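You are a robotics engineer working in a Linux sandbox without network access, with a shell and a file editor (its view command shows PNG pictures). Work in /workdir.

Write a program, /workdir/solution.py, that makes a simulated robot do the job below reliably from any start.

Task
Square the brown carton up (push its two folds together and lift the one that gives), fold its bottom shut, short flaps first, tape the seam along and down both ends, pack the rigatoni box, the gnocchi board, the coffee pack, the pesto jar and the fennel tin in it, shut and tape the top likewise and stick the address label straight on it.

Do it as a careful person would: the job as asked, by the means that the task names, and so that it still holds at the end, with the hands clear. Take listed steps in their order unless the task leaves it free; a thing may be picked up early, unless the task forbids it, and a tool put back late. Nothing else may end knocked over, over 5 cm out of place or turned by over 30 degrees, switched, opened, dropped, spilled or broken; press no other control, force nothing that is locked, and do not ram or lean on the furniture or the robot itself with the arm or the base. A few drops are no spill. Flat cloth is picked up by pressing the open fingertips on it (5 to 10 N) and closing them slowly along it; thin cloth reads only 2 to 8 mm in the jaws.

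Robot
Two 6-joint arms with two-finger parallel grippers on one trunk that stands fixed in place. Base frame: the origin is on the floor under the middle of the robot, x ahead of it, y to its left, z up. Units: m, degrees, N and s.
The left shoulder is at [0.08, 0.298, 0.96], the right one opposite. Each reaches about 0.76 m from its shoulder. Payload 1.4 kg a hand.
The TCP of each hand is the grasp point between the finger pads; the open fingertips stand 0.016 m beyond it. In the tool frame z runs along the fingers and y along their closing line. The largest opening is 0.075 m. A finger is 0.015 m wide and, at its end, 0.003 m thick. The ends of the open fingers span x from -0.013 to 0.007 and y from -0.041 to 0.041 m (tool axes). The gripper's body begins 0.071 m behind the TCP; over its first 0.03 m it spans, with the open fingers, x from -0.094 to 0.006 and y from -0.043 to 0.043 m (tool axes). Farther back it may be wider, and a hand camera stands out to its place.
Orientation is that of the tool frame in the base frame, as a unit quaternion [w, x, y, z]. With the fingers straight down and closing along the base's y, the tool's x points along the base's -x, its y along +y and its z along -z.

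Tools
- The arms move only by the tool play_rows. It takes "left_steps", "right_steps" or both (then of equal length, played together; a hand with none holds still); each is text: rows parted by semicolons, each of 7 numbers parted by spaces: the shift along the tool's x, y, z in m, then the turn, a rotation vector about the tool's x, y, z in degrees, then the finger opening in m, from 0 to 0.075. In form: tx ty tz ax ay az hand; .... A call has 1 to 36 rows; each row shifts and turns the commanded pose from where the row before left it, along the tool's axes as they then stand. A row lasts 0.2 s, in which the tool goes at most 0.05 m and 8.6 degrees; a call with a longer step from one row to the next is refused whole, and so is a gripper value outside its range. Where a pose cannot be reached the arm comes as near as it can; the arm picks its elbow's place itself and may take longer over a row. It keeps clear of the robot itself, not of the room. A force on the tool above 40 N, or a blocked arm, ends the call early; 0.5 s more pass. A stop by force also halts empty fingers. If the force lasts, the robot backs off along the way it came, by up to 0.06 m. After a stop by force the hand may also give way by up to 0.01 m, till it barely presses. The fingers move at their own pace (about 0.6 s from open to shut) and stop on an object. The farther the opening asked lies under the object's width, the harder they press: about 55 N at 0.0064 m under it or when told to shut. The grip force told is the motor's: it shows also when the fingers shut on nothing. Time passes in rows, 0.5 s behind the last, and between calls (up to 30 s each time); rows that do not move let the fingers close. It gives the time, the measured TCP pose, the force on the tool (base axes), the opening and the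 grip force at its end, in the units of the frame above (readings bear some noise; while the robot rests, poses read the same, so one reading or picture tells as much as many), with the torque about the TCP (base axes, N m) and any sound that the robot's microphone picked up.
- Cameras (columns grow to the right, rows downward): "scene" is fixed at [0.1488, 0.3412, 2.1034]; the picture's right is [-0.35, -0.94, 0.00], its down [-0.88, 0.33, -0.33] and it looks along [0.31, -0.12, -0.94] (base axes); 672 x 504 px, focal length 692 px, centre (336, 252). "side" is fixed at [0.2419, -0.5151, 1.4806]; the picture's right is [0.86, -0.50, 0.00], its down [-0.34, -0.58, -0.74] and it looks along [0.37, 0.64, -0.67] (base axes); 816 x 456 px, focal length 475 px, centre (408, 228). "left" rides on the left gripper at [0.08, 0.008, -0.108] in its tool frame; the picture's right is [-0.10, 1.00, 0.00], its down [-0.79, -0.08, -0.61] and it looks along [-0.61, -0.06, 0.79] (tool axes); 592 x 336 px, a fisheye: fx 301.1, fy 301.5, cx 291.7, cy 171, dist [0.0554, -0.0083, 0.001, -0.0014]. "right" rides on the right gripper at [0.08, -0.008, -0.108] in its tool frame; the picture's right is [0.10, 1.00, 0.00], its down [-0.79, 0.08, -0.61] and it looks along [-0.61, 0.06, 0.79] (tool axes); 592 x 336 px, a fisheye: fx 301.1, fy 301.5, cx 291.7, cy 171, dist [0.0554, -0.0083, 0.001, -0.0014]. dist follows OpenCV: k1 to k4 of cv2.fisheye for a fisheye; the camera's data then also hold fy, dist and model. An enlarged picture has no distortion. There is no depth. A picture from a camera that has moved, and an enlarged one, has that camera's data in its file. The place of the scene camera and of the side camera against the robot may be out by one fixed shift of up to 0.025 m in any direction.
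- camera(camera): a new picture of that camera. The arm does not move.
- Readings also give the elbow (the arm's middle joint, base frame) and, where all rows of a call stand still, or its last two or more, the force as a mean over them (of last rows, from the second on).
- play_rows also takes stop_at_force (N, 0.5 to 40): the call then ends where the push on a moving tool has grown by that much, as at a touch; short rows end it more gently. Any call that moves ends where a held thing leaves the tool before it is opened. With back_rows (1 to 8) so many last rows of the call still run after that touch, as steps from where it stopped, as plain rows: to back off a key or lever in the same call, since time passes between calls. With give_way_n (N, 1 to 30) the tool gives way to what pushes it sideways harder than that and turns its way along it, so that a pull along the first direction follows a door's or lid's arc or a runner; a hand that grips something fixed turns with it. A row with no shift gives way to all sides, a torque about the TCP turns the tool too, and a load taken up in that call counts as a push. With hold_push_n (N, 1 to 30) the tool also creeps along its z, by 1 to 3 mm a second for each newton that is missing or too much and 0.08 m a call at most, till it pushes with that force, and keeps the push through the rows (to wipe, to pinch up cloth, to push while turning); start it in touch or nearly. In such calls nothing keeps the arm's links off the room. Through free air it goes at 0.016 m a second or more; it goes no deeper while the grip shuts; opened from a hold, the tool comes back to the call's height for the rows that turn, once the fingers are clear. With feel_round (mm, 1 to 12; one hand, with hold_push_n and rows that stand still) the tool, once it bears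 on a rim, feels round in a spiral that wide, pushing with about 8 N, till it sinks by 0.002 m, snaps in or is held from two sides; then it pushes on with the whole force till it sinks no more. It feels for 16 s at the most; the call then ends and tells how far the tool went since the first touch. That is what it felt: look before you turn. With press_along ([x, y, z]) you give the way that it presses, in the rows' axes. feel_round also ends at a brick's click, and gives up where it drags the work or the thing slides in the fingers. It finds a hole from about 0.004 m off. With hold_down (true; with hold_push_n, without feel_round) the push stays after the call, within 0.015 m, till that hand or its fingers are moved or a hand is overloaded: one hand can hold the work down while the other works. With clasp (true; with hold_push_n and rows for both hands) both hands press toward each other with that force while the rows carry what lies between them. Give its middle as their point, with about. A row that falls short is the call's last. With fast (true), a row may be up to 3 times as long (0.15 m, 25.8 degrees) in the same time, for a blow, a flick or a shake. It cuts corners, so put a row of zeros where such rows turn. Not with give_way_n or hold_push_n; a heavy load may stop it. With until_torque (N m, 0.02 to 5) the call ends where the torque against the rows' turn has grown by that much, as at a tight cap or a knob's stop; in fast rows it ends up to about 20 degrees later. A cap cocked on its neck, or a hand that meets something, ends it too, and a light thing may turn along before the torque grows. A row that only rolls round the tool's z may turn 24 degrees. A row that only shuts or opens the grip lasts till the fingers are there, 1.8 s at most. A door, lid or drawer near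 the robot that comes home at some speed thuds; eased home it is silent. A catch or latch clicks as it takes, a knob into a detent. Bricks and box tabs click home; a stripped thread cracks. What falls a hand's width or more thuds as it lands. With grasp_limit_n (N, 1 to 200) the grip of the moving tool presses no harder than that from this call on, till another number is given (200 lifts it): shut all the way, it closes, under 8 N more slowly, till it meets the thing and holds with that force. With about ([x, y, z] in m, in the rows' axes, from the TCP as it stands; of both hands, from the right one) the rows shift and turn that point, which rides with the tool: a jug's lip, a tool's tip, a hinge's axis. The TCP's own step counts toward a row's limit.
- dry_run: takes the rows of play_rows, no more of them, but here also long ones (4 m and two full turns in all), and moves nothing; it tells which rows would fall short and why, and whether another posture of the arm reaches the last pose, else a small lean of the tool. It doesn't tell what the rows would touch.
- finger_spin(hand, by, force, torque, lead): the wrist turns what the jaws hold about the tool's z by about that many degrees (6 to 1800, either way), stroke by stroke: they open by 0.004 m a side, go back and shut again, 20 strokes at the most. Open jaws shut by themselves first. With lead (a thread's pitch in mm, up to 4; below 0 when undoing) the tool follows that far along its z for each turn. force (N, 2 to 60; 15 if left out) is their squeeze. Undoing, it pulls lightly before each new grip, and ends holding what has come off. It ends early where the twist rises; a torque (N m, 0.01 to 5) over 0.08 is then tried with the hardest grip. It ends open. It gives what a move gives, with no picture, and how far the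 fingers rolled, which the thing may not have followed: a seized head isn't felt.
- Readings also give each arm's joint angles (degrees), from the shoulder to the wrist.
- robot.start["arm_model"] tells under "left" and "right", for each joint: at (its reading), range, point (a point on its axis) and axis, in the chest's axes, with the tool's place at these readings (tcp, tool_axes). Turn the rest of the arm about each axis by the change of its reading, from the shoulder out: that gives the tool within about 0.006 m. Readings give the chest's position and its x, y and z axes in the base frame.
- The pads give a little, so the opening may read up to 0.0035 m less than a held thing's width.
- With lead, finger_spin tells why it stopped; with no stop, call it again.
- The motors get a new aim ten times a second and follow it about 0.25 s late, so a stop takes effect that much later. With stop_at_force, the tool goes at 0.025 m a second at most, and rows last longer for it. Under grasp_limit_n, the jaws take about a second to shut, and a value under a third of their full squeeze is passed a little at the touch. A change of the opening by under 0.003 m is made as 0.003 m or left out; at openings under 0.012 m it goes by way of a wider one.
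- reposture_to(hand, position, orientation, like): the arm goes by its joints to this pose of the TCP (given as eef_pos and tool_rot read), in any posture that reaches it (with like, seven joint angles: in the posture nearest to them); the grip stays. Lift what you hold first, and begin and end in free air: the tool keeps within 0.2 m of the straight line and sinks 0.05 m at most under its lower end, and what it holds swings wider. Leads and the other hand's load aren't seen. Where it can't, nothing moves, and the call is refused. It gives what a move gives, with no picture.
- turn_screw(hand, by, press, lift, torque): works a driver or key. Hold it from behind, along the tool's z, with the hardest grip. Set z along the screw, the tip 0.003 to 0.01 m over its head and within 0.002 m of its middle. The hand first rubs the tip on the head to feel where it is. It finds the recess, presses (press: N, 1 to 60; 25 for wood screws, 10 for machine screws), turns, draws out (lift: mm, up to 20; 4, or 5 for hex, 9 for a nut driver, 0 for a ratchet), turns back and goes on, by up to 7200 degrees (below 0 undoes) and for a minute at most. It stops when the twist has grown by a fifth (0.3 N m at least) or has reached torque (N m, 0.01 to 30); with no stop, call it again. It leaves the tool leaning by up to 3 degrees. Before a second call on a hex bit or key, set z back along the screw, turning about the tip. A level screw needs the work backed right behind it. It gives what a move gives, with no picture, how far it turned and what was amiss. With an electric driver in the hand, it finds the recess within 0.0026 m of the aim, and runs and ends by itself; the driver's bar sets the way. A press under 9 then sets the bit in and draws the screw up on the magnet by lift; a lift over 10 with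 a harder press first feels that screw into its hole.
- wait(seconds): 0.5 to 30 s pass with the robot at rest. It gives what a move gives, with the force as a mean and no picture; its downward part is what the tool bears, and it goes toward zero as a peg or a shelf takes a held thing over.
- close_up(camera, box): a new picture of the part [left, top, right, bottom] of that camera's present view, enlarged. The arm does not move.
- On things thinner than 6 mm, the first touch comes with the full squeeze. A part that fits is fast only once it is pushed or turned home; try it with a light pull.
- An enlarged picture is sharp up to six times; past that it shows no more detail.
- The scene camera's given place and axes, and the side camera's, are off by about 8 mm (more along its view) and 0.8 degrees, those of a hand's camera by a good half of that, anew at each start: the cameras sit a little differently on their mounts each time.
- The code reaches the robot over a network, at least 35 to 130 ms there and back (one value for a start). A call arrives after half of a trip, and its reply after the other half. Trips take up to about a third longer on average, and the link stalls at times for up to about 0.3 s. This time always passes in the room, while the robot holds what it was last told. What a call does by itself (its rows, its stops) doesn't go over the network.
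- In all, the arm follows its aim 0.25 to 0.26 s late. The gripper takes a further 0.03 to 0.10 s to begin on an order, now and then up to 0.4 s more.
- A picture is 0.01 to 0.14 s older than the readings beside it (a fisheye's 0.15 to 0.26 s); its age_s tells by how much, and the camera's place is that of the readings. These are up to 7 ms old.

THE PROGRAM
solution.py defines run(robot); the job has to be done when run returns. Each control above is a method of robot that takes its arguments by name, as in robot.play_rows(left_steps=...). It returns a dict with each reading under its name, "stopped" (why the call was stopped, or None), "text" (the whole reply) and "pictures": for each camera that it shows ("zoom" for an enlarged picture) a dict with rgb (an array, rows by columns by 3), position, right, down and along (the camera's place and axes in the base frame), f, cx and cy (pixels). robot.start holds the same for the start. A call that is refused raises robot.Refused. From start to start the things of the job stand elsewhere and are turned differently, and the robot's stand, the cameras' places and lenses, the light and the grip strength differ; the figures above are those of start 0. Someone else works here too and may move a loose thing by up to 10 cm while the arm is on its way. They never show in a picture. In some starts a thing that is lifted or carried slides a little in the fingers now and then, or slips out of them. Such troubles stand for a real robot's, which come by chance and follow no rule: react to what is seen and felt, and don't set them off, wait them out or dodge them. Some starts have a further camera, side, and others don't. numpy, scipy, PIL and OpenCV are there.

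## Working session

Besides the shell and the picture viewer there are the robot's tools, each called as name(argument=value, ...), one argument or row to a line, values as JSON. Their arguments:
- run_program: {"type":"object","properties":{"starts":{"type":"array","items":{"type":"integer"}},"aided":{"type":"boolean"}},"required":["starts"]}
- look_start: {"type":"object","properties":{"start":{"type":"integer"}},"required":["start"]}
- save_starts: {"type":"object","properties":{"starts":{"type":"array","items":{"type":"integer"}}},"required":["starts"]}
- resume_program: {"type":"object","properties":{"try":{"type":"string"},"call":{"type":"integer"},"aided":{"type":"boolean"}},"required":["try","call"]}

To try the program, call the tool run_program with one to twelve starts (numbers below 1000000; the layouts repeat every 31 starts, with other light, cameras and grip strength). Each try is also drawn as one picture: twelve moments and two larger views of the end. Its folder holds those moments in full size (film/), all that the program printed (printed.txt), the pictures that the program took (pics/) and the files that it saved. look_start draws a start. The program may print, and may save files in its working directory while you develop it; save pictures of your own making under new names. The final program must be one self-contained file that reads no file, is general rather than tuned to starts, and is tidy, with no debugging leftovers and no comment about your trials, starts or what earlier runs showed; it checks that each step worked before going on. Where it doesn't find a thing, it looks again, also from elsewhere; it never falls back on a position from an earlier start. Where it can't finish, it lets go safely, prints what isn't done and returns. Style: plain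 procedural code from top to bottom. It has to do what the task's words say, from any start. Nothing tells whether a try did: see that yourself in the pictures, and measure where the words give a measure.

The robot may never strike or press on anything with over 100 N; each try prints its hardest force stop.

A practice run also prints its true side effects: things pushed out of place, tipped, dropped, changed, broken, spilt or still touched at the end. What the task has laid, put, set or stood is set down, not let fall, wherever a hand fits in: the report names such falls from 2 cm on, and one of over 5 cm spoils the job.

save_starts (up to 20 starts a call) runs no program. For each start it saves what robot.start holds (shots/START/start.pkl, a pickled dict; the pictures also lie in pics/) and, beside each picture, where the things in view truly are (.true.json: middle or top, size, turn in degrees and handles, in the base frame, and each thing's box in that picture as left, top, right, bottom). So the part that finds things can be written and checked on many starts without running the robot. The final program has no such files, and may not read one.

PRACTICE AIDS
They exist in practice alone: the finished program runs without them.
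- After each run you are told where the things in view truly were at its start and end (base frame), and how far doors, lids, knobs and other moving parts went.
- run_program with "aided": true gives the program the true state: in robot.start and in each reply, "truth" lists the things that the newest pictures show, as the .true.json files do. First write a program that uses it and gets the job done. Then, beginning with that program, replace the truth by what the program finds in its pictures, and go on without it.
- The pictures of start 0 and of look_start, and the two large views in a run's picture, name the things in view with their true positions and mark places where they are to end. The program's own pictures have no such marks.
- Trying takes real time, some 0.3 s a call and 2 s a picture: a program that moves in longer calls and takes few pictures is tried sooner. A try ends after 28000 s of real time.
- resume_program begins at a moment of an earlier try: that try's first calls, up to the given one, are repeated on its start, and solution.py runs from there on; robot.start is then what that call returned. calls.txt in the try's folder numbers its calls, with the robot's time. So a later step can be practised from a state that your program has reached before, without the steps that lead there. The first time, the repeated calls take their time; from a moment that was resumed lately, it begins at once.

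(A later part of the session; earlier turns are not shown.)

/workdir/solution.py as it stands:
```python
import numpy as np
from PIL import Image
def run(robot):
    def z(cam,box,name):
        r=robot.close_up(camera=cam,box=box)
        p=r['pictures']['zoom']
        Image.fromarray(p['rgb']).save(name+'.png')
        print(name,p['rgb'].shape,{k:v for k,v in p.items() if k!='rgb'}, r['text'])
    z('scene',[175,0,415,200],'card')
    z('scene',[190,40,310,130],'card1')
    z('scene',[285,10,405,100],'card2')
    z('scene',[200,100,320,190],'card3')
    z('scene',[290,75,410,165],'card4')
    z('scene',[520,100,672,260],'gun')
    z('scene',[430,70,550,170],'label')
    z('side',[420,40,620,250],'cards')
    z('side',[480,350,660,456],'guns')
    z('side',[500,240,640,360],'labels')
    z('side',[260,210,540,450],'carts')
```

run_program(
  starts=[0],
  aided=true,
)

```text
start 0: the program ran to its end; ended at 3 s after 11 calls; force stops 0; side effects: none; picture: runs/003_start0/film.png
truly, at the start (base frame, m): brown carton middle [0.51, 0.055, 0.742], turned -90.0 degrees; rigatoni box middle [0.392, 0.335, 0.761], turned -127.0 degrees; brown carton inside top [0.46, 0.055, 0.828], turned -90.0 degrees; gnocchi board middle [0.677, 0.38, 0.748], turned -179.0 degrees; coffee pack middle [0.508, 0.471, 0.76], turned 57.0 degrees; pesto jar middle [0.547, 0.235, 0.766], turned -143.0 degrees; fennel tin middle [0.698, 0.462, 0.76], turned 166.0 degrees; address label middle [0.735, -0.2, 0.815], turned -90.0 degrees; brown carton front bottom flap middle [0.411, 0.055, 0.742], turned to 0.0 degrees (shut 90.0, open 0.0); brown carton back bottom flap middle [0.411, -0.115, 0.752], turned to 0.0 degrees (shut 90.0, open 0.0); brown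 carton left bottom flap middle [0.415, 0.09, 0.749], turned to 0.0 degrees (shut 90.0, open 0.0); brown carton right bottom flap middle [0.415, -0.15, 0.745], turned to -0.0 degrees (shut 90.0, open 0.0); brown carton back wall middle [0.51, -0.115, 0.752], turned to 178.0 degrees (shut 90.0, open 0.0); brown carton left wall middle [0.51, 0.09, 0.749], turned to 2.0 degrees (shut 90.0, open 0.0); brown carton right wall middle [0.51, -0.15, 0.745], turned to 2.0 degrees (shut 90.0, open 0.0); brown carton front top flap middle [0.609, 0.055, 0.742], turned to 0.0 degrees (shut 90.0, open 0.0)
truly, at the end (base frame, m): brown carton middle [0.51, 0.055, 0.742], turned -90.0 degrees; rigatoni box middle [0.392, 0.335, 0.761], turned -127.0 degrees; brown carton inside top [0.46, 0.055, 0.828], turned -90.0 degrees; gnocchi board middle [0.677, 0.38, 0.748], turned -179.0 degrees; coffee pack middle [0.508, 0.471, 0.76], turned 57.0 degrees; pesto jar middle [0.547, 0.235, 0.766], turned -143.0 degrees; fennel tin middle [0.698, 0.462, 0.76], turned 166.0 degrees; address label middle [0.735, -0.2, 0.815], turned -90.0 degrees; brown carton front bottom flap middle [0.411, 0.055, 0.742], turned to 0.0 degrees (shut 90.0, open 0.0); brown carton back bottom flap middle [0.411, -0.115, 0.752], turned to 0.0 degrees (shut 90.0, open 0.0); brown carton left bottom flap middle [0.415, 0.09, 0.749], turned to 0.0 degrees (shut 90.0, open 0.0); brown carton right bottom flap middle [0.415, -0.15, 0.745], turned to -0.0 degrees (shut 90.0, open 0.0); brown carton back wall middle [0.51, -0.115, 0.752], turned to 178.0 degrees (shut 90.0, open 0.0); brown carton left wall middle [0.51, 0.09, 0.749], turned to 2.0 degrees (shut 90.0, open 0.0); brown carton right wall middle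 [0.51, -0.15, 0.745], turned to 2.0 degrees (shut 90.0, open 0.0); brown carton front top flap middle [0.609, 0.055, 0.742], turned to 0.0 degrees (shut 90.0, open 0.0)
truly, parts that move: brown carton front bottom flap turns from 90 (shut) to 0 (open) degrees: 0 at the start, 0 to 0 on the way, 0 at the end; brown carton back bottom flap turns from 90 (shut) to 0 (open) degrees: 0 at the start, 0 to 0 on the way, 0 at the end; brown carton left bottom flap turns from 90 (shut) to 0 (open) degrees: 0 at the start, 0 to 0 on the way, 0 at the end; brown carton right bottom flap turns from 90 (shut) to 0 (open) degrees: -0 at the start, -0 to -0 on the way, -0 at the end; brown carton back wall turns from 90 (shut) to 0 (open) degrees: 178 at the start, 178 to 178 on the way, 178 at the end; brown carton left wall turns from 90 (shut) to 0 (open) degrees: 2 at the start, 2 to 2 on the way, 2 at the end; brown carton right wall turns from 90 (shut) to 0 (open) degrees: 2 at the start, 2 to 2 on the way, 2 at the end; brown carton front top flap turns from 90 (shut) to 0 (open) degrees: 0 at the start, 0 to 0 on the way, 0 at the end
6, 'cy': 1355.2, 'age_s': 0.104} 5.60 times; it has an f, cx and cy of its own
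card3 (504, 672, 3) {'position': array([0.1488, 0.3412, 2.1034]), 'right': array([-0.3461, -0.9382,  0.    ]), 'down': array([-0.8847,  0.3264, -0.3328]), 'along': array([ 0.3123, -0.1152, -0.943 ]), 'f': 3877.2, 'cx': 761.6, 'cy': 851.2, 'age_s': 0.098} 5.60 times; it has an f, cx and cy of its own
card4 (504, 672, 3) {'position': array([0.1488, 0.3412, 2.1034]), 'right': array([-0.3461, -0.9382,  0.    ]), 'down': array([-0.8847,  0.3264, -0.3328]), 'along': array([ 0.3123, -0.1152, -0.943 ]), 'f': 3877.2, 'cx': 257.6, 'cy': 991.2, 'age_s': 0.091} 5.60 times; it has an f, cx and cy of its own
gun (504, 672, 3) {'position': array([0.1488, 0.3412, 2.1034]), 'right': array([-0.3461, -0.9382,  0.    ]), 'down': array([-0.8847,  0.3264, -0.3328]), 'along': array([ 0.3123, -0.1152, -0.943 ]), 'f': 2180.9, 'cx': -386.4, 'cy': 478.8, 'age_s': 0.074} 3.15 times; it has an f, cx and cy of its own
label (504, 672, 3) {'position': array([0.1488, 0.3412, 2.1034]), 'right': array([-0.3461, -0.9382,  0.    ]), 'down': array([-0.8847,  0.3264, -0.3328]), 'along': array([ 0.3123, -0.1152, -0.943 ]), 'f': 3489.5, 'cx': -440.2, 'cy': 917.3, 'age_s': 0.091} 5.04 times; it has an f, cx and cy of its own
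cards (456, 816, 3) {'position': array([ 0.2419, -0.5151,  1.4806]), 'right': array([ 0.8633, -0.5047,  0.    ]), 'down': array([-0.3397, -0.581 , -0.7396]), 'along': array([ 0.3733,  0.6385, -0.673 ]), 'f': 1030.9, 'cx': 164.8, 'cy': 408.2, 'age_s': 0.092} 2.17 times; it has an f, cx and cy of its own
guns (456, 816, 3) {'position': array([ 0.2419, -0.5151,  1.4806]), 'right': array([ 0.8633, -0.5047,  0.    ]), 'down': array([-0.3397, -0.581 , -0.7396]), 'along': array([ 0.3733,  0.6385, -0.673 ]), 'f': 2042.3, 'cx': -288.9, 'cy': -524.8, 'age_s': 0.106} 4.30 times; it has an f, cx and cy of its own
labels (456, 816, 3) {'position': array([ 0.2419, -0.5151,  1.4806]), 'right': array([ 0.8633, -0.5047,  0.    ]), 'down': array([-0.3397, -0.581 , -0.7396]), 'along': array([ 0.3733,  0.6385, -0.673 ]), 'f': 1804.0, 'cx': -207.6, 'cy': -45.6, 'age_s': 0.096} 3.80 times; it has an f, cx and cy of its own
carts (456, 816, 3) {'position': array([ 0.2419, -0.5151,  1.4806]), 'right': array([ 0.8633, -0.5047,  0.    ]), 'down': array([-0.3397, -0.581 , -0.7396]), 'along': array([ 0.3733,  0.6385, -0.673 ]), 'f': 902.0, 'cx': 423.2, 'cy': 34.2, 'age_s': 0.076} 1.90 times; it has an f, cx and cy of its own
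```

```bash
cd /workdir; ls -R runs | head -60; cat runs/003_start0/calls.txt; grep -h -o '{"name": "\(red tape gun\|label feeder\|leaflet\)"[^}]*}' shots/*/pics/*.true.json
cat > mont.py <<'E'
import sys
from PIL import Image
out=sys.argv[1]; nc=int(sys.argv[2]); fs=sys.argv[3:]
sc=1.0
if fs[0].startswith('s='): sc=float(fs[0][2:]); fs=fs[1:]
ims=[Image.open(f).convert('RGB') for f in fs]
ims=[i.resize((int(i.width*sc),int(i.height*sc)),Image.LANCZOS) for i in ims]
w=max(i.width for i in ims); h=max(i.height for i in ims)
W=Image.new('RGB',(w*nc,h*((len(ims)+nc-1)//nc)))
for k,i in enumerate(ims): W.paste(i,((k%nc)*w,(k//nc)*h))
W.save(out)
E
R=runs/003_start0; python3 mont.py v/a.png 2 $R/card1.png $R/card2.png $R/card3.png $R/card4.png;  python3 mont.py v/b.png 2 $R/gun.png $R/label.png $R/guns.png $R/labels.png
```

```text
runs:
003_start0

runs/003_start0:
calls.txt
card.png
card1.png
card2.png
card3.png
card4.png
cards.png
carts.png
film
film.png
gun.png
guns.png
label.png
labels.png
pics
printed.txt
solution.py

runs/003_start0/film:
00_0s.png
01_0s.png
02_0s.png
03_0s.png
04_0s.png
05_0s.png
06_3s.png
07_3s.png
08_3s.png
09_3s.png
10_3s.png
11_3s.png

runs/003_start0/pics:
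000_left.json
000_left.png
000_right.json
000_right.png
000_scene.json
000_scene.png
000_side.json
000_side.png
001_zoom.json
001_zoom.png
002_zoom.json
002_zoom.png
003_zoom.json
003_zoom.png
004_zoom.json
004_zoom.png
005_zoom.json
005_zoom.png
006_zoom.json
006_zoom.png
007_zoom.json
007_zoom.png
008_zoom.json
1 0.1 s close_up
2 0.4 s close_up
3 0.7 s close_up
4 0.9 s close_up
5 1.2 s close_up
6 1.4 s close_up
7 1.7 s close_up
8 1.9 s close_up
9 2.2 s close_up
10 2.5 s close_up
11 2.8 s close_up
{"name": "label feeder", "centre": [0.265, -0.597, 0.777], "size": [0.12, 0.118, 0.075], "yaw": -153.0, "tilt": 0, "foot_top_z": [0.74, 0.815], "box": [-69, 59, -5, 175]}
{"name": "leaflet", "centre": [0.58, -0.465, 0.873], "size": [0.42, 0.193, 0.265], "yaw": -132.0, "tilt": 0, "foot_top_z": [0.74, 1.005], "box": [-51, 156, 168, 412]}
{"name": "label feeder", "centre": [0.265, -0.597, 0.777], "size": [0.12, 0.118, 0.075], "yaw": -153.0, "tilt": 0, "foot_top_z": [0.74, 0.815], "box": [6, -113, 211, 91]}
{"name": "leaflet", "centre": [0.58, -0.465, 0.873], "size": [0.42, 0.193, 0.265], "yaw": -132.0, "tilt": 0, "foot_top_z": [0.74, 1.005], "box": [1, 72, 356, 395]}
{"name": "label feeder", "centre": [0.265, -0.597, 0.777], "size": [0.12, 0.118, 0.075], "yaw": -153.0, "tilt": 0, "foot_top_z": [0.74, 0.815]}
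{"name": "leaflet", "centre": [0.58, -0.465, 0.873], "size": [0.42, 0.193, 0.265], "yaw": -132.0, "tilt": 0, "foot_top_z": [0.74, 1.005], "box": [322, 0, 593, 163]}
{"name": "label feeder", "centre": [0.265, -0.597, 0.777], "size": [0.12, 0.118, 0.075], "yaw": -153.0, "tilt": 0, "foot_top_z": [0.74, 0.815], "box": [411, 326, 516, 443]}
{"name": "leaflet", "centre": [0.58, -0.465, 0.873], "size": [0.42, 0.193, 0.265], "yaw": -132.0, "tilt": 0, "foot_top_z": [0.74, 1.005], "box": [507, 125, 692, 405]}
{"name": "red tape gun", "centre": [0.439, -0.416, 0.769], "size": [0.307, 0.125, 0.058], "yaw": 10.0, "tilt": 0, "foot_top_z": [0.74, 0.798], "handles": [[0.35, -0.449, 0.769]], "box": [-63, 65, 29, 212]}
{"name": "red tape gun", "centre": [0.439, -0.416, 0.769], "size": [0.307, 0.125, 0.058], "yaw": 10.0, "tilt": 0, "foot_top_z": [0.74, 0.798], "handles": [[0.35, -0.449, 0.769]], "box": [227, 36, 318, 249]}
{"name": "red tape gun", "centre": [0.439, -0.416, 0.769], "size": [0.307, 0.125, 0.058], "yaw": 10.0, "tilt": 0, "foot_top_z": [0.74, 0.798], "handles": [[0.35, -0.449, 0.769]], "box": [520, 333, 620, 482]}
{"name": "red tape gun", "centre": [0.439, -0.416, 0.769], "size": [0.307, 0.125, 0.058], "yaw": 10.0, "tilt": 0, "foot_top_z": [0.74, 0.798], "handles": [[0.35, -0.449, 0.769]], "box": [479, 323, 573, 416]}
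{"name": "red tape gun", "centre": [0.439, -0.416, 0.769], "size": [0.307, 0.125, 0.058], "yaw": 10.0, "tilt": 0, "foot_top_z": [0.74, 0.798], "handles": [[0.35, -0.449, 0.769]], "box": [-66, 89, 19, 247]}
{"name": "red tape gun", "centre": [0.439, -0.416, 0.769], "size": [0.307, 0.125, 0.058], "yaw": 10.0, "tilt": 0, "foot_top_z": [0.74, 0.798], "handles": [[0.35, -0.449, 0.769]], "box": [234, 26, 331, 235]}
{"name": "red tape gun", "centre": [0.439, -0.416, 0.769], "size": [0.307, 0.125, 0.058], "yaw": 10.0, "tilt": 0, "foot_top_z": [0.74, 0.798], "handles": [[0.35, -0.449, 0.769]], "box": [637, 124, 672, 238]}
{"name": "red tape gun", "centre": [0.439, -0.416, 0.769], "size": [0.307, 0.125, 0.058], "yaw": 10.0, "tilt": 0, "foot_top_z": [0.74, 0.798], "handles": [[0.35, -0.449, 0.769]], "box": [290, 344, 436, 403]}
{"name": "red tape gun", "centre": [0.439, -0.466, 0.769], "size": [0.307, 0.125, 0.058], "yaw": 10.0, "tilt": 0, "foot_top_z": [0.74, 0.798], "handles": [[0.35, -0.499, 0.769]], "box": [-68, 122, 13, 255]}
{"name": "red tape gun", "centre": [0.439, -0.466, 0.769], "size": [0.307, 0.125, 0.058], "yaw": 10.0, "tilt": 0, "foot_top_z": [0.74, 0.798], "handles": [[0.35, -0.499, 0.769]], "box": [208, 51, 303, 262]}
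{"name": "red tape gun", "centre": [0.439, -0.466, 0.769], "size": [0.307, 0.125, 0.058], "yaw": 10.0, "tilt": 0, "foot_top_z": [0.74, 0.798], "handles": [[0.35, -0.499, 0.769]], "box": [551, 60, 658, 199]}
{"name": "red tape gun", "centre": [0.439, -0.466, 0.769], "size": [0.307, 0.125, 0.058], "yaw": 10.0, "tilt": 0, "foot_top_z": [0.74, 0.798], "handles": [[0.35, -0.499, 0.769]], "box": [344, 422, 421, 456]}
```

View /workdir/v/a.png

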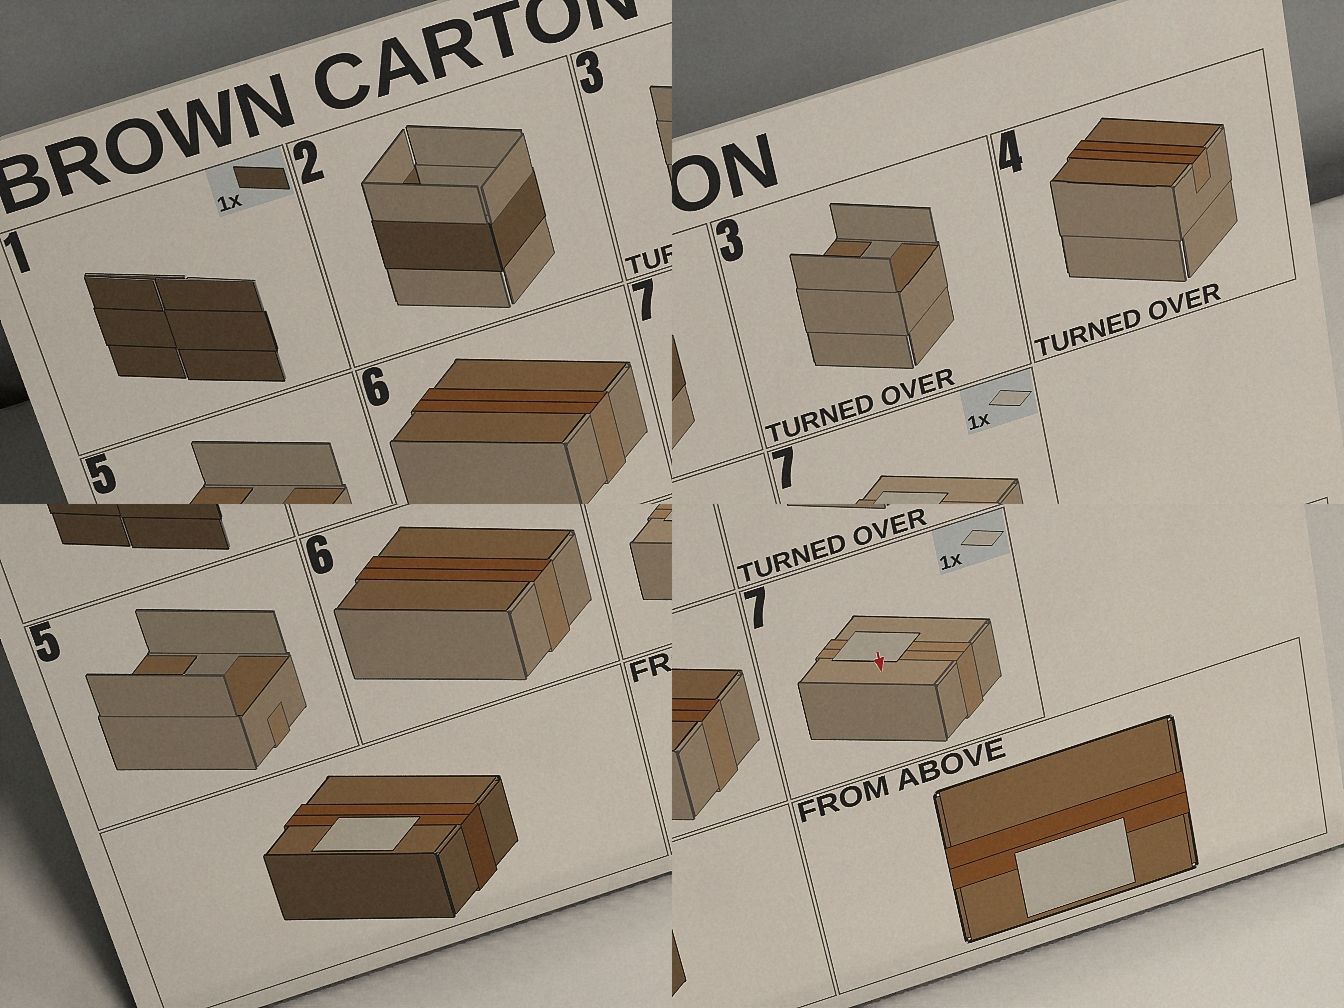

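View /workdir/v/b.png

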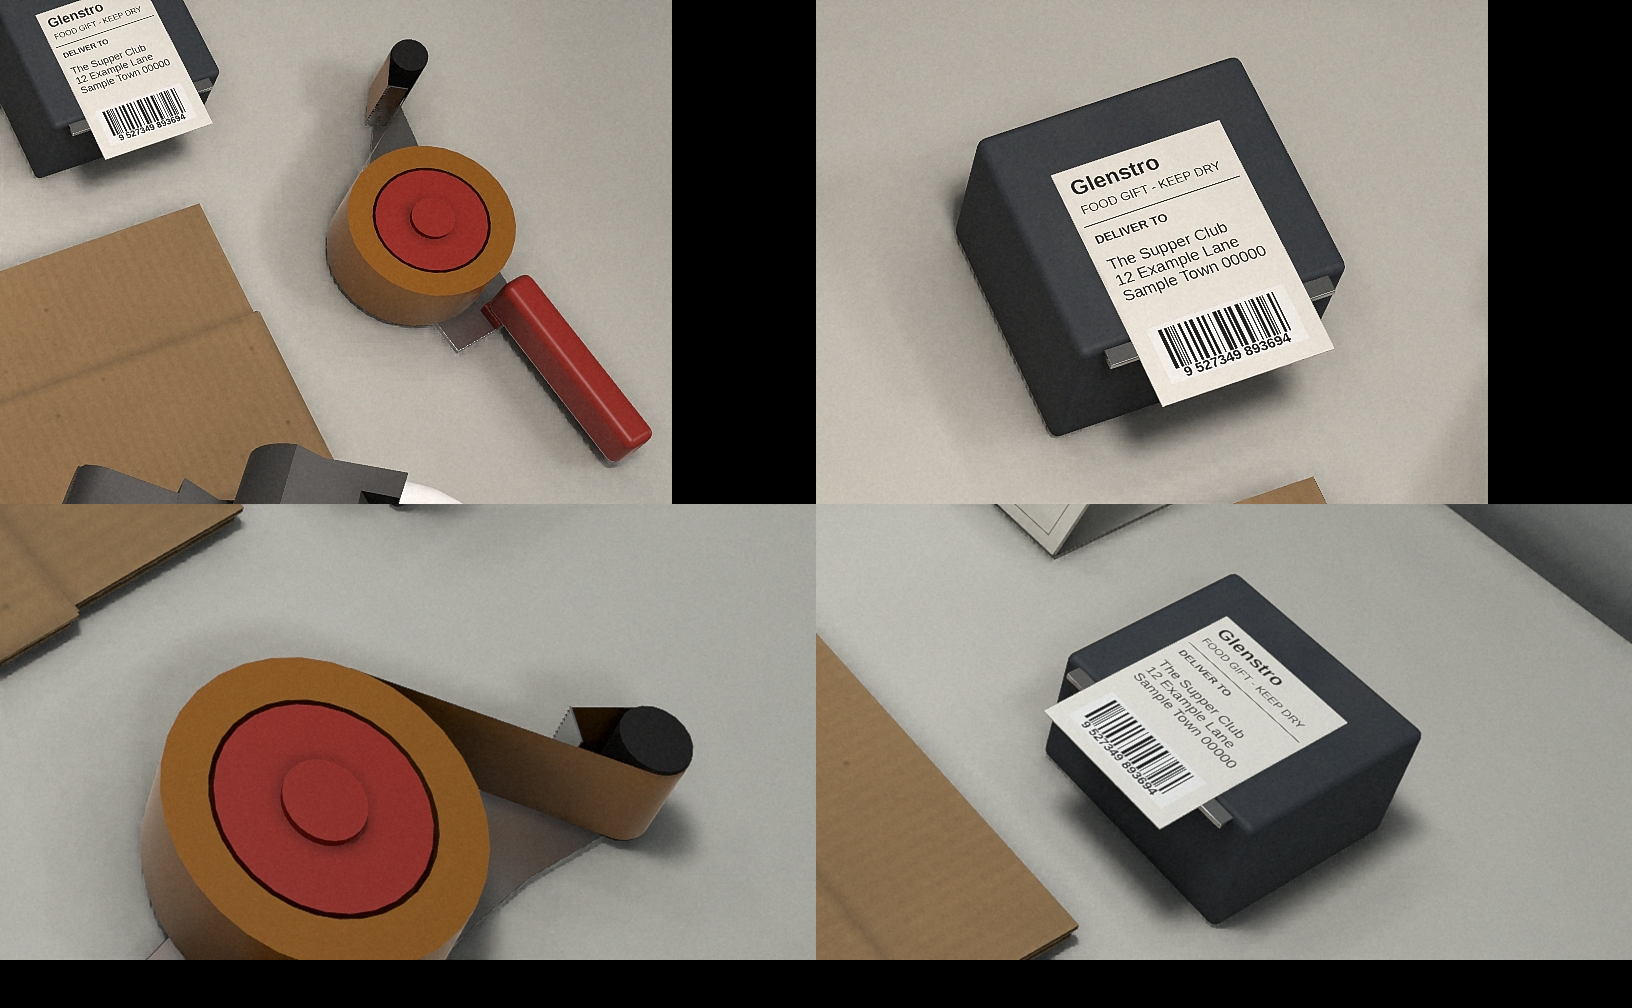

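View /workdir/runs/003_start0/film.png

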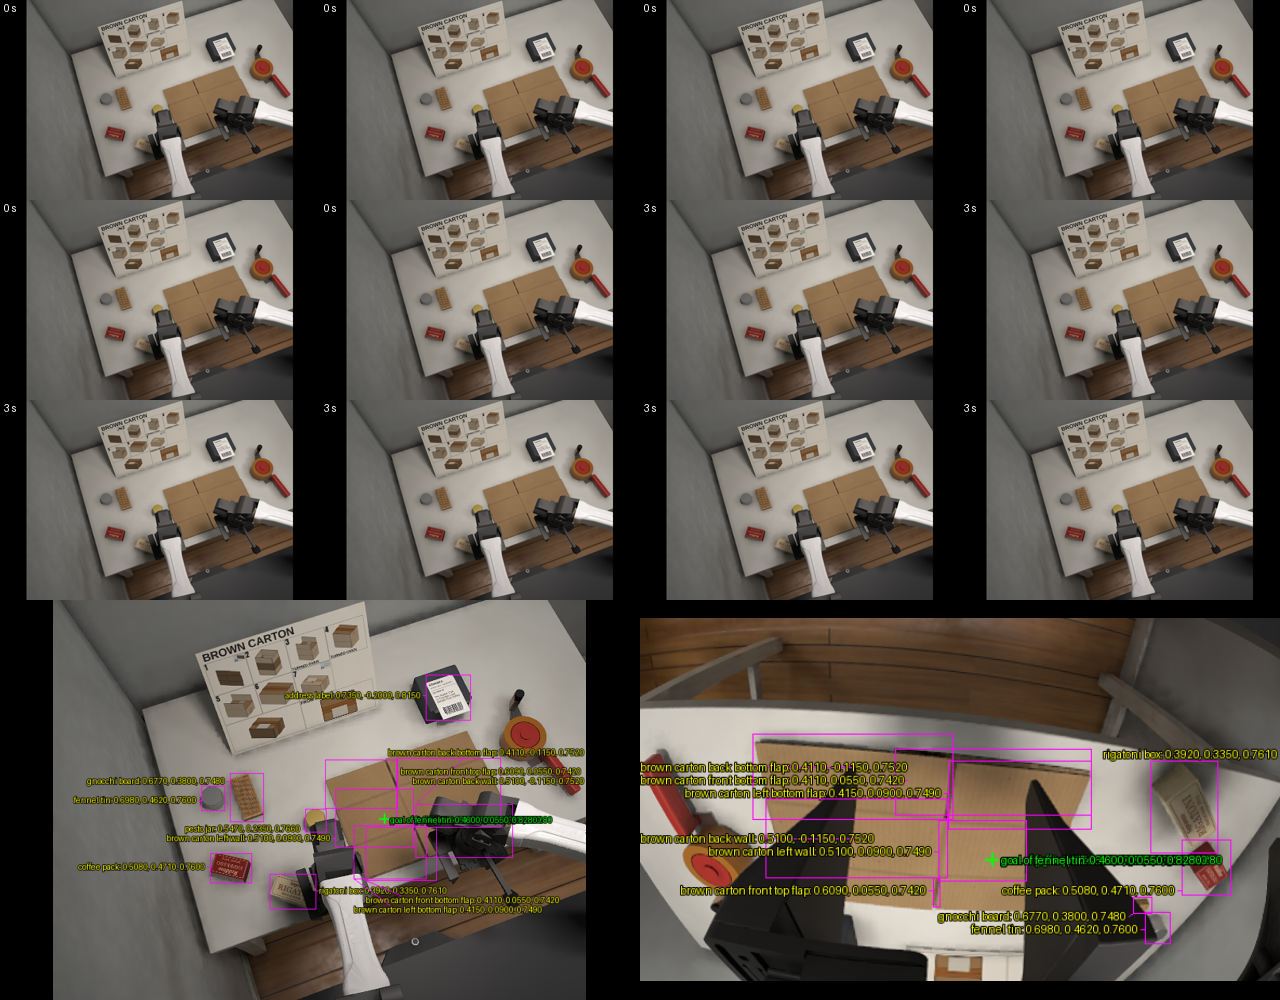

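```bash
cd /workdir; python3 mont.py v/a.png 3 s=0.8 shots/{16,30,28,6,24,19,26,18,22}/pics/000_scene.png
```

```text
(no output)
```

View /workdir/v/a.png

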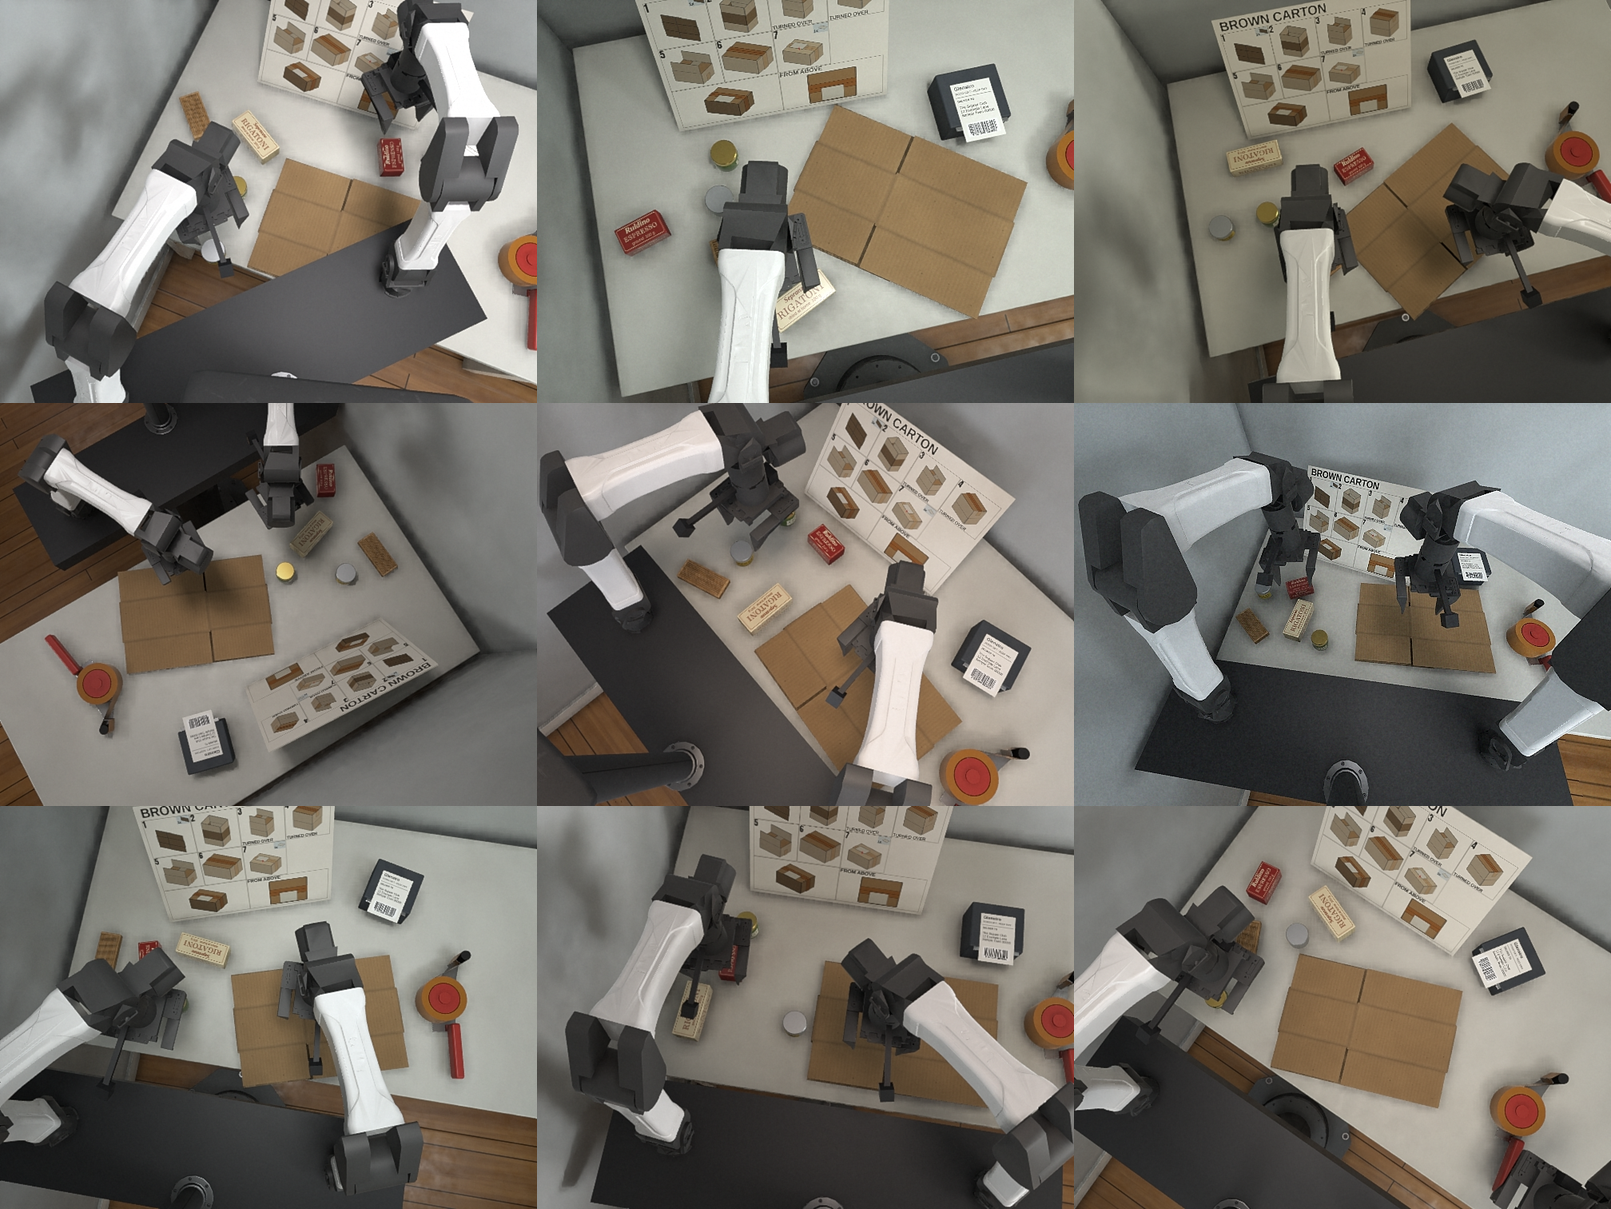

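```bash
cd /workdir; cat > kin.py <<'E'
import numpy as np
from scipy.spatial.transform import Rotation as Rot

TABLE = 0.74
SIDE = {"left": 1.0, "right": -1.0}
LIMITS = np.array([[-148, 173], [-88, 118], [2, 175], [-88, 88], [2, 178], [-118, 118]], float)
DOWN = np.diag([-1.0, 1.0, -1.0])
WRIST_TO_TCP = np.array([0.044, 0.0, 0.1664])
X, Y, Z = np.eye(3)


def vec(*a):
    return np.array(a, float)


def unit(v):
    v = np.asarray(v, float)
    return v / (np.linalg.norm(v) + 1e-12)


def rx(a):
    c, s = np.cos(np.radians(a)), np.sin(np.radians(a))
    return np.array([[1, 0, 0], [0, c, -s], [0, s, c]])


def ry(a):
    c, s = np.cos(np.radians(a)), np.sin(np.radians(a))
    return np.array([[c, 0, s], [0, 1, 0], [-s, 0, c]])


def rz(a):
    c, s = np.cos(np.radians(a)), np.sin(np.radians(a))
    return np.array([[c, -s, 0], [s, c, 0], [0, 0, 1]])


def turn(v):
    return Rot.from_rotvec(np.radians(v)).as_matrix()


def turn_of(R):
    return np.degrees(Rot.from_matrix(R).as_rotvec())


def wrap(a):
    return (a + 180.0) % 360.0 - 180.0


def arm_points(hand, q):
    """Shoulder, elbow, wrist pitch joint, wrist middle, TCP and tool axes for six joint angles."""
    s = SIDE[hand]
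    A = rz(-s * q[0])
    shoulder = vec(0.06, 0.3 * s, 0.96) + A @ vec(0.02, 0, 0)
    elbow = shoulder + A @ ry(q[1]) @ vec(0, 0, 0.264)
    pitch = elbow + A @ ry(q[1] + q[2]) @ vec(-0.06, 0, 0.245)
    wrist = pitch + A @ ry(q[1] + q[2] + q[3]) @ vec(0, 0, 0.074)
    R = A @ ry(q[1] + q[2] + q[3] - 180) @ rx(s * (q[4] - 90)) @ DOWN @ rz(-s * q[5])
    return shoulder, elbow, pitch, wrist, wrist + R @ WRIST_TO_TCP, R


def solve_arm(hand, p, R):
    """Joint angles for a TCP pose and the smallest margin to a limit in degrees (below 0: out of reach)."""
    s = SIDE[hand]
    w = p - R @ WRIST_TO_TCP - vec(0.06, 0.3 * s, 0.96)
    az = np.degrees(np.arctan2(w[1], w[0]))
    M = rz(-az) @ R
    z = M[:, 2]
    yaw = np.degrees(np.arcsin(np.clip(z[1], -1, 1)))
    phi = wrap(np.degrees(np.arctan2(-z[0], -z[2])) + 45) - 45
    N = (ry(phi) @ rx(yaw) @ DOWN).T @ M
    roll = np.degrees(np.arctan2(N[1, 0], N[0, 0]))
    r = np.hypot(w[0], w[1]) - 0.02 + 0.074 * np.sin(np.radians(phi))
    h = w[2] + 0.074 * np.cos(np.radians(phi))
    a, b, d = 0.264, 0.25224, np.hypot(r, h)
    c = (d * d - a * a - b * b) / (2 * a * b)
    bend = np.arccos(np.clip(c, -1, 1))
    q2 = np.degrees(np.arctan2(r, h) - np.arctan2(b * np.sin(bend), a + b * np.cos(bend)))
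    q3 = np.degrees(bend) + 13.76
    q = vec(-s * az, q2, q3, phi + 180 - q2 - q3, 90 + s * yaw, -s * roll)
    margin = min((q - LIMITS[:, 0]).min(), (LIMITS[:, 1] - q).min(), (a + b - d) * 1000)
    return q, margin
E
cat > t.py <<'E'
from kin import *
import pickle
for s in [0,3,16,30]:
  d=pickle.load(open(f'shots/{s}/start.pkl','rb'))
  for h in SIDE:
    q=np.delete(d[h+'_joint angles'],2); P=arm_points(h,q)
    w=d[h+'_tool_rot']; R=Rot.from_quat(w[1:]+w[:1]).as_matrix()
    print(h,P[4].round(4),d[h+'_eef_pos'],turn_of(P[5].T@R).round(2),q,solve_arm(h,np.array(d[h+'_eef_pos']),R))
E
python3 t.py
cat > dev.py <<'E'

import time
from PIL import Image
np.set_printoptions(precision=4, suppress=True, linewidth=200)
def save(pic,name):
    Image.fromarray(np.ascontiguousarray(pic['rgb'])).save(name+'.png')
E
cat > e1.py <<'E'
def run(robot):
    def show(tag,r):
        print(tag,r['time_s'],r['right_eef_pos'],r['right_tool_rot'],r['right_ft_force'],r['right_joint angles'],r['stopped'],list(r['pictures']))
    show('start',robot.start)
    t=time.time()
    r=robot.play_rows(right_steps='0 0 0 0 0 0 0.075');show('zero',r);print(r['text'])
    for i in range(3):
        r=robot.play_rows(right_steps='0 0 0 0 0 0 0.075');show('zero',r)
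    for i in range(3):
        r=robot.play_rows(right_steps=';'.join(['-0.02 -0.02 0 0 0 0 0.075']*5));show('out',r)
        r=robot.play_rows(right_steps='0 0 0 0 0 0 0.075');show('zero',r)
        r=robot.play_rows(right_steps=';'.join(['0.02 0.02 0 0 0 0 0.075']*5));show('back',r)
    r=robot.play_rows(right_steps=';'.join(['-0.02 -0.03 0 0 0 0 0.075']*5));show('out',r)
    for i in range(6):
        r=robot.play_rows(right_steps='0 0 -0.002 0 0 0 0.075');show('up2',r)
    for i in range(6):
        r=robot.play_rows(right_steps='0 0 0.002 0 0 0 0.075');show('dn2',r)
    for i in range(6):
        r=robot.play_rows(right_steps='0 0.002 0 0 0 0 0.075');show('y2',r)
    r=robot.wait(seconds=1);show('wait',r)
    print(robot.dry_run(right_steps='-0.4 0 0 0 0 0 0.075')['text'])
    print(time.time()-t)
E
cat kin.py dev.py e1.py > solution.py
```

```text
left [0.2926 0.267  0.9661] [0.2925, 0.2669, 0.9664] [-0.06  0.05  0.04] [  7.1   1.5 106.2  72.3  90.4   6.8] (array([  7.1522039 ,   1.53600294, 106.11383778,  72.4058644 ,
        90.45496426,   6.80865142]), np.float64(15.594135598690642))
right [ 0.2734 -0.0068  0.9668] [0.2733, -0.0072, 0.967] [ 0.04  0.04 -0.03] [48.6 26.2 75.2 78.2 89.7 48.4] (array([48.57979825, 26.17575304, 75.20565762, 78.27547712, 89.69607298,
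       48.35152546]), np.float64(9.724522880140952))
left [0.3141 0.2397 0.9894] [0.314, 0.2397, 0.9891] [-0.03 -0.01  0.03] [11.3  6.6 95.4 77.6 89.7 11.1] (array([11.32372038,  6.57924793, 95.47795795, 77.53875088, 89.72961409,
       11.09549093]), np.float64(10.461249122698874))
right [ 0.2684 -0.0493  0.9667] [0.2683, -0.0492, 0.967] [0.08 0.   0.07] [44.7 18.2 86.4 75.1 89.7 44.4] (array([44.73489569, 18.24173064, 86.2759712 , 75.24082873, 89.75531098,
       44.50622849]), np.float64(12.75917126572594))
left [ 0.2726 -0.0064  0.9672] [0.2728, -0.0063, 0.9673] [-0.07 -0.06  0.03] [49.9 28.8 71.3 79.7 89.6 49.7] (array([49.91124667, 28.83897209, 71.20446375, 79.76797166, 89.69057461,
       49.6825731 ]), np.float64(8.23202833542993))
right [ 0.3316 -0.4308  0.9667] [0.3315, -0.431, 0.9668] [-0.02 -0.03  0.04] [-22.6  15.   90.5  74.2  89.9 -22.3] (array([-22.65390161,  14.98376469,  90.49461818,  74.20397129,
        89.86854449, -22.30976357]), np.float64(13.796028709502451))
left [0.3364 0.209  0.9666] [0.3363, 0.2088, 0.9667] [-0.12  0.11  0.04] [16.  13.1 92.9 73.7 90.2 15.7] (array([16.07867083, 13.22296272, 92.74730776, 73.87213486, 90.28321797,
       15.73450768]), np.float64(14.127865139056354))
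right [ 0.2927 -0.4102  0.988 ] [0.2931, -0.4106, 0.9883] [ 0.18 -0.11 -0.06] [-21.6   5.6  96.9  77.5  90.3 -21.2] (array([-21.56780195,   5.56027971,  96.85088561,  77.42161646,
        90.42677167, -21.22465108]), np.float64(10.578383541648122))
```

run_program(
  starts=[0],
)

```text
start 0: the program ran to its end; ended at 32 s after 34 calls; force stops 0; side effects: none; picture: runs/004_start0/film.png
truly, at the start (base frame, m): brown carton middle [0.51, 0.055, 0.742], turned -90.0 degrees; rigatoni box middle [0.392, 0.335, 0.761], turned -127.0 degrees; brown carton inside top [0.46, 0.055, 0.828], turned -90.0 degrees; gnocchi board middle [0.677, 0.38, 0.748], turned -179.0 degrees; coffee pack middle [0.508, 0.471, 0.76], turned 57.0 degrees; pesto jar middle [0.547, 0.235, 0.766], turned -143.0 degrees; fennel tin middle [0.698, 0.462, 0.76], turned 166.0 degrees; address label middle [0.735, -0.2, 0.815], turned -90.0 degrees; brown carton front bottom flap middle [0.411, 0.055, 0.742], turned to 0.0 degrees (shut 90.0, open 0.0); brown carton back bottom flap middle [0.411, -0.115, 0.752], turned to 0.0 degrees (shut 90.0, open 0.0); brown carton left bottom flap middle [0.415, 0.09, 0.749], turned to 0.0 degrees (shut 90.0, open 0.0); brown carton right bottom flap middle [0.415, -0.15, 0.745], turned to -0.0 degrees (shut 90.0, open 0.0); brown carton back wall middle [0.51, -0.115, 0.752], turned to 178.0 degrees (shut 90.0, open 0.0); brown carton left wall middle [0.51, 0.09, 0.749], turned to 2.0 degrees (shut 90.0, open 0.0); brown carton right wall middle [0.51, -0.15, 0.745], turned to 2.0 degrees (shut 90.0, open 0.0); brown carton front top flap middle [0.609, 0.055, 0.742], turned to 0.0 degrees (shut 90.0, open 0.0)
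truly, at the end (base frame, m): brown carton middle [0.51, 0.055, 0.742], turned -90.0 degrees; rigatoni box middle [0.392, 0.335, 0.761], turned -127.0 degrees; brown carton inside top [0.46, 0.055, 0.828], turned -90.0 degrees; gnocchi board middle [0.677, 0.38, 0.748], turned -179.0 degrees; coffee pack middle [0.508, 0.471, 0.76], turned 57.0 degrees; pesto jar middle [0.547, 0.235, 0.766], turned -143.0 degrees; fennel tin middle [0.698, 0.462, 0.76], turned 166.0 degrees; address label middle [0.735, -0.2, 0.815], turned -90.0 degrees; brown carton back bottom flap middle [0.411, -0.115, 0.752], turned to 0.0 degrees (shut 90.0, open 0.0); brown carton right bottom flap middle [0.415, -0.15, 0.745], turned to -0.0 degrees (shut 90.0, open 0.0); brown carton back wall middle [0.51, -0.115, 0.752], turned to 178.0 degrees (shut 90.0, open 0.0); brown carton right wall middle [0.51, -0.15, 0.745], turned to 2.0 degrees (shut 90.0, open 0.0); brown carton front bottom flap middle [0.411, 0.055, 0.742], turned to 0.0 degrees (shut 90.0, open 0.0); brown carton left bottom flap middle [0.415, 0.09, 0.749], turned to 0.0 degrees (shut 90.0, open 0.0); brown carton back top flap middle [0.609, -0.115, 0.752], turned to 0.0 degrees (shut 90.0, open 0.0); brown carton right top flap middle [0.605, -0.15, 0.745], turned to -0.0 degrees (shut 90.0, open 0.0)
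truly, parts that move: brown carton front bottom flap turns from 90 (shut) to 0 (open) degrees: 0 at the start, 0 to 0 on the way, 0 at the end; brown carton back bottom flap turns from 90 (shut) to 0 (open) degrees: 0 at the start, 0 to 0 on the way, 0 at the end; brown carton left bottom flap turns from 90 (shut) to 0 (open) degrees: 0 at the start, 0 to 0 on the way, 0 at the end; brown carton right bottom flap turns from 90 (shut) to 0 (open) degrees: -0 at the start, -0 to -0 on the way, -0 at the end; brown carton back wall turns from 90 (shut) to 0 (open) degrees: 178 at the start, 178 to 178 on the way, 178 at the end; brown carton left wall turns from 90 (shut) to 0 (open) degrees: 2 at the start, 2 to 2 on the way, 2 at the end; brown carton right wall turns from 90 (shut) to 0 (open) degrees: 2 at the start, 2 to 2 on the way, 2 at the end; brown carton front top flap turns from 90 (shut) to 0 (open) degrees: 0 at the start, 0 to 0 on the way, 0 at the end
[0.3749, -0.1577, 0.9696] [0.003, 0.001, 1.0, 0.003] [-4.7, -2.9, -2.2] [21.5, 25.2, 0.0, 75.9, 78.4, 89.9, 21.6] None []
up2 18.6 [0.3751, -0.1579, 0.9718] [0.004, 0.001, 1.0, 0.003] [-4.2, -1.3, -1.8] [21.5, 25.2, 0.0, 75.5, 78.9, 89.9, 21.6] None []
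up2 19.4 [0.3755, -0.1577, 0.9739] [0.004, 0.001, 1.0, 0.003] [-5.5, -1.9, -1.9] [21.5, 25.3, 0.0, 74.8, 79.3, 89.9, 21.6] None []
up2 20.1 [0.3749, -0.1579, 0.9754] [0.003, 0.0, 1.0, 0.003] [-3.5, -1.1, -2.5] [21.6, 25.3, 0.0, 74.5, 79.8, 89.8, 21.6] None []
up2 21.0 [0.3755, -0.1571, 0.9775] [0.004, 0.0, 1.0, 0.003] [2.4, 0.6, 1.4] [21.6, 25.4, 0.0, 73.9, 80.2, 89.8, 21.6] None []
dn2 21.8 [0.3749, -0.1576, 0.9764] [0.002, 0.0, 1.0, 0.003] [0.7, 0.2, 1.2] [21.6, 25.4, 0.0, 74.2, 80.1, 89.8, 21.6] None []
dn2 22.6 [0.3736, -0.1578, 0.9729] [0.0, 0.0, 1.0, 0.002] [5.2, 1.7, 1.5] [21.6, 25.3, 0.0, 75.1, 79.5, 89.8, 21.6] None []
dn2 23.4 [0.3737, -0.1582, 0.9711] [-0.001, 0.0, 1.0, 0.001] [4.0, 0.9, 1.4] [21.6, 25.3, 0.0, 75.5, 79.2, 89.8, 21.6] None []
dn2 24.1 [0.3739, -0.1576, 0.9698] [0.0, 0.0, 1.0, 0.002] [1.3, 0.2, 2.2] [21.6, 25.4, 0.0, 75.8, 78.8, 89.8, 21.6] None []
dn2 24.9 [0.3738, -0.1578, 0.9681] [-0.001, 0.0, 1.0, 0.001] [2.0, 0.1, 1.2] [21.6, 25.4, 0.0, 76.2, 78.5, 89.8, 21.6] None []
dn2 25.8 [0.3733, -0.1576, 0.9651] [-0.001, -0.001, 1.0, 0.001] [0.0, -0.1, -0.4] [21.7, 25.3, 0.0, 76.9, 77.9, 89.8, 21.6] None []
y2 26.5 [0.3734, -0.1558, 0.9654] [0.0, -0.003, 1.0, 0.002] [-3.1, -1.5, -0.9] [21.9, 25.4, 0.0, 76.7, 77.9, 89.8, 21.6] None []
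y2 27.3 [0.3731, -0.1545, 0.966] [0.0, -0.004, 1.0, 0.002] [-6.0, -3.1, -2.6] [22.1, 25.4, 0.0, 76.6, 77.9, 89.8, 21.8] None []
y2 28.1 [0.375, -0.1521, 0.9655] [0.002, -0.003, 1.0, 0.003] [-2.0, -2.0, -0.3] [22.4, 25.8, 0.0, 76.0, 77.9, 89.8, 22.0] None []
y2 28.8 [0.3744, -0.1499, 0.966] [0.002, -0.003, 1.0, 0.003] [-3.8, -2.1, -1.4] [22.7, 25.9, 0.0, 75.9, 77.9, 89.8, 22.3] None []
y2 29.6 [0.3756, -0.1475, 0.9662] [0.004, -0.004, 1.0, 0.003] [-2.2, -1.6, -0.6] [22.9, 26.2, 0.0, 75.4, 78.0, 89.8, 22.6] None []
y2 30.3 [0.3754, -0.1457, 0.9664] [0.004, -0.004, 1.0, 0.003] [-5.2, -2.4, -2.6] [23.2, 26.3, 0.0, 75.1, 78.1, 89.8, 22.8] None []
wait 31.9 [0.3755, -0.1456, 0.9664] [0.004, -0.004, 1.0, 0.003] [-4.6, -3.0, -1.6] [23.2, 26.3, 0.0, 75.1, 78.1, 89.8, 22.8] None []
right hand would fall short: row 1 (row 1: joint 4 at its end (1 is at the shoulder); short by 0.338 m and 0.0 degrees; no clear posture reaches the last pose from here)
60.291842460632324
```

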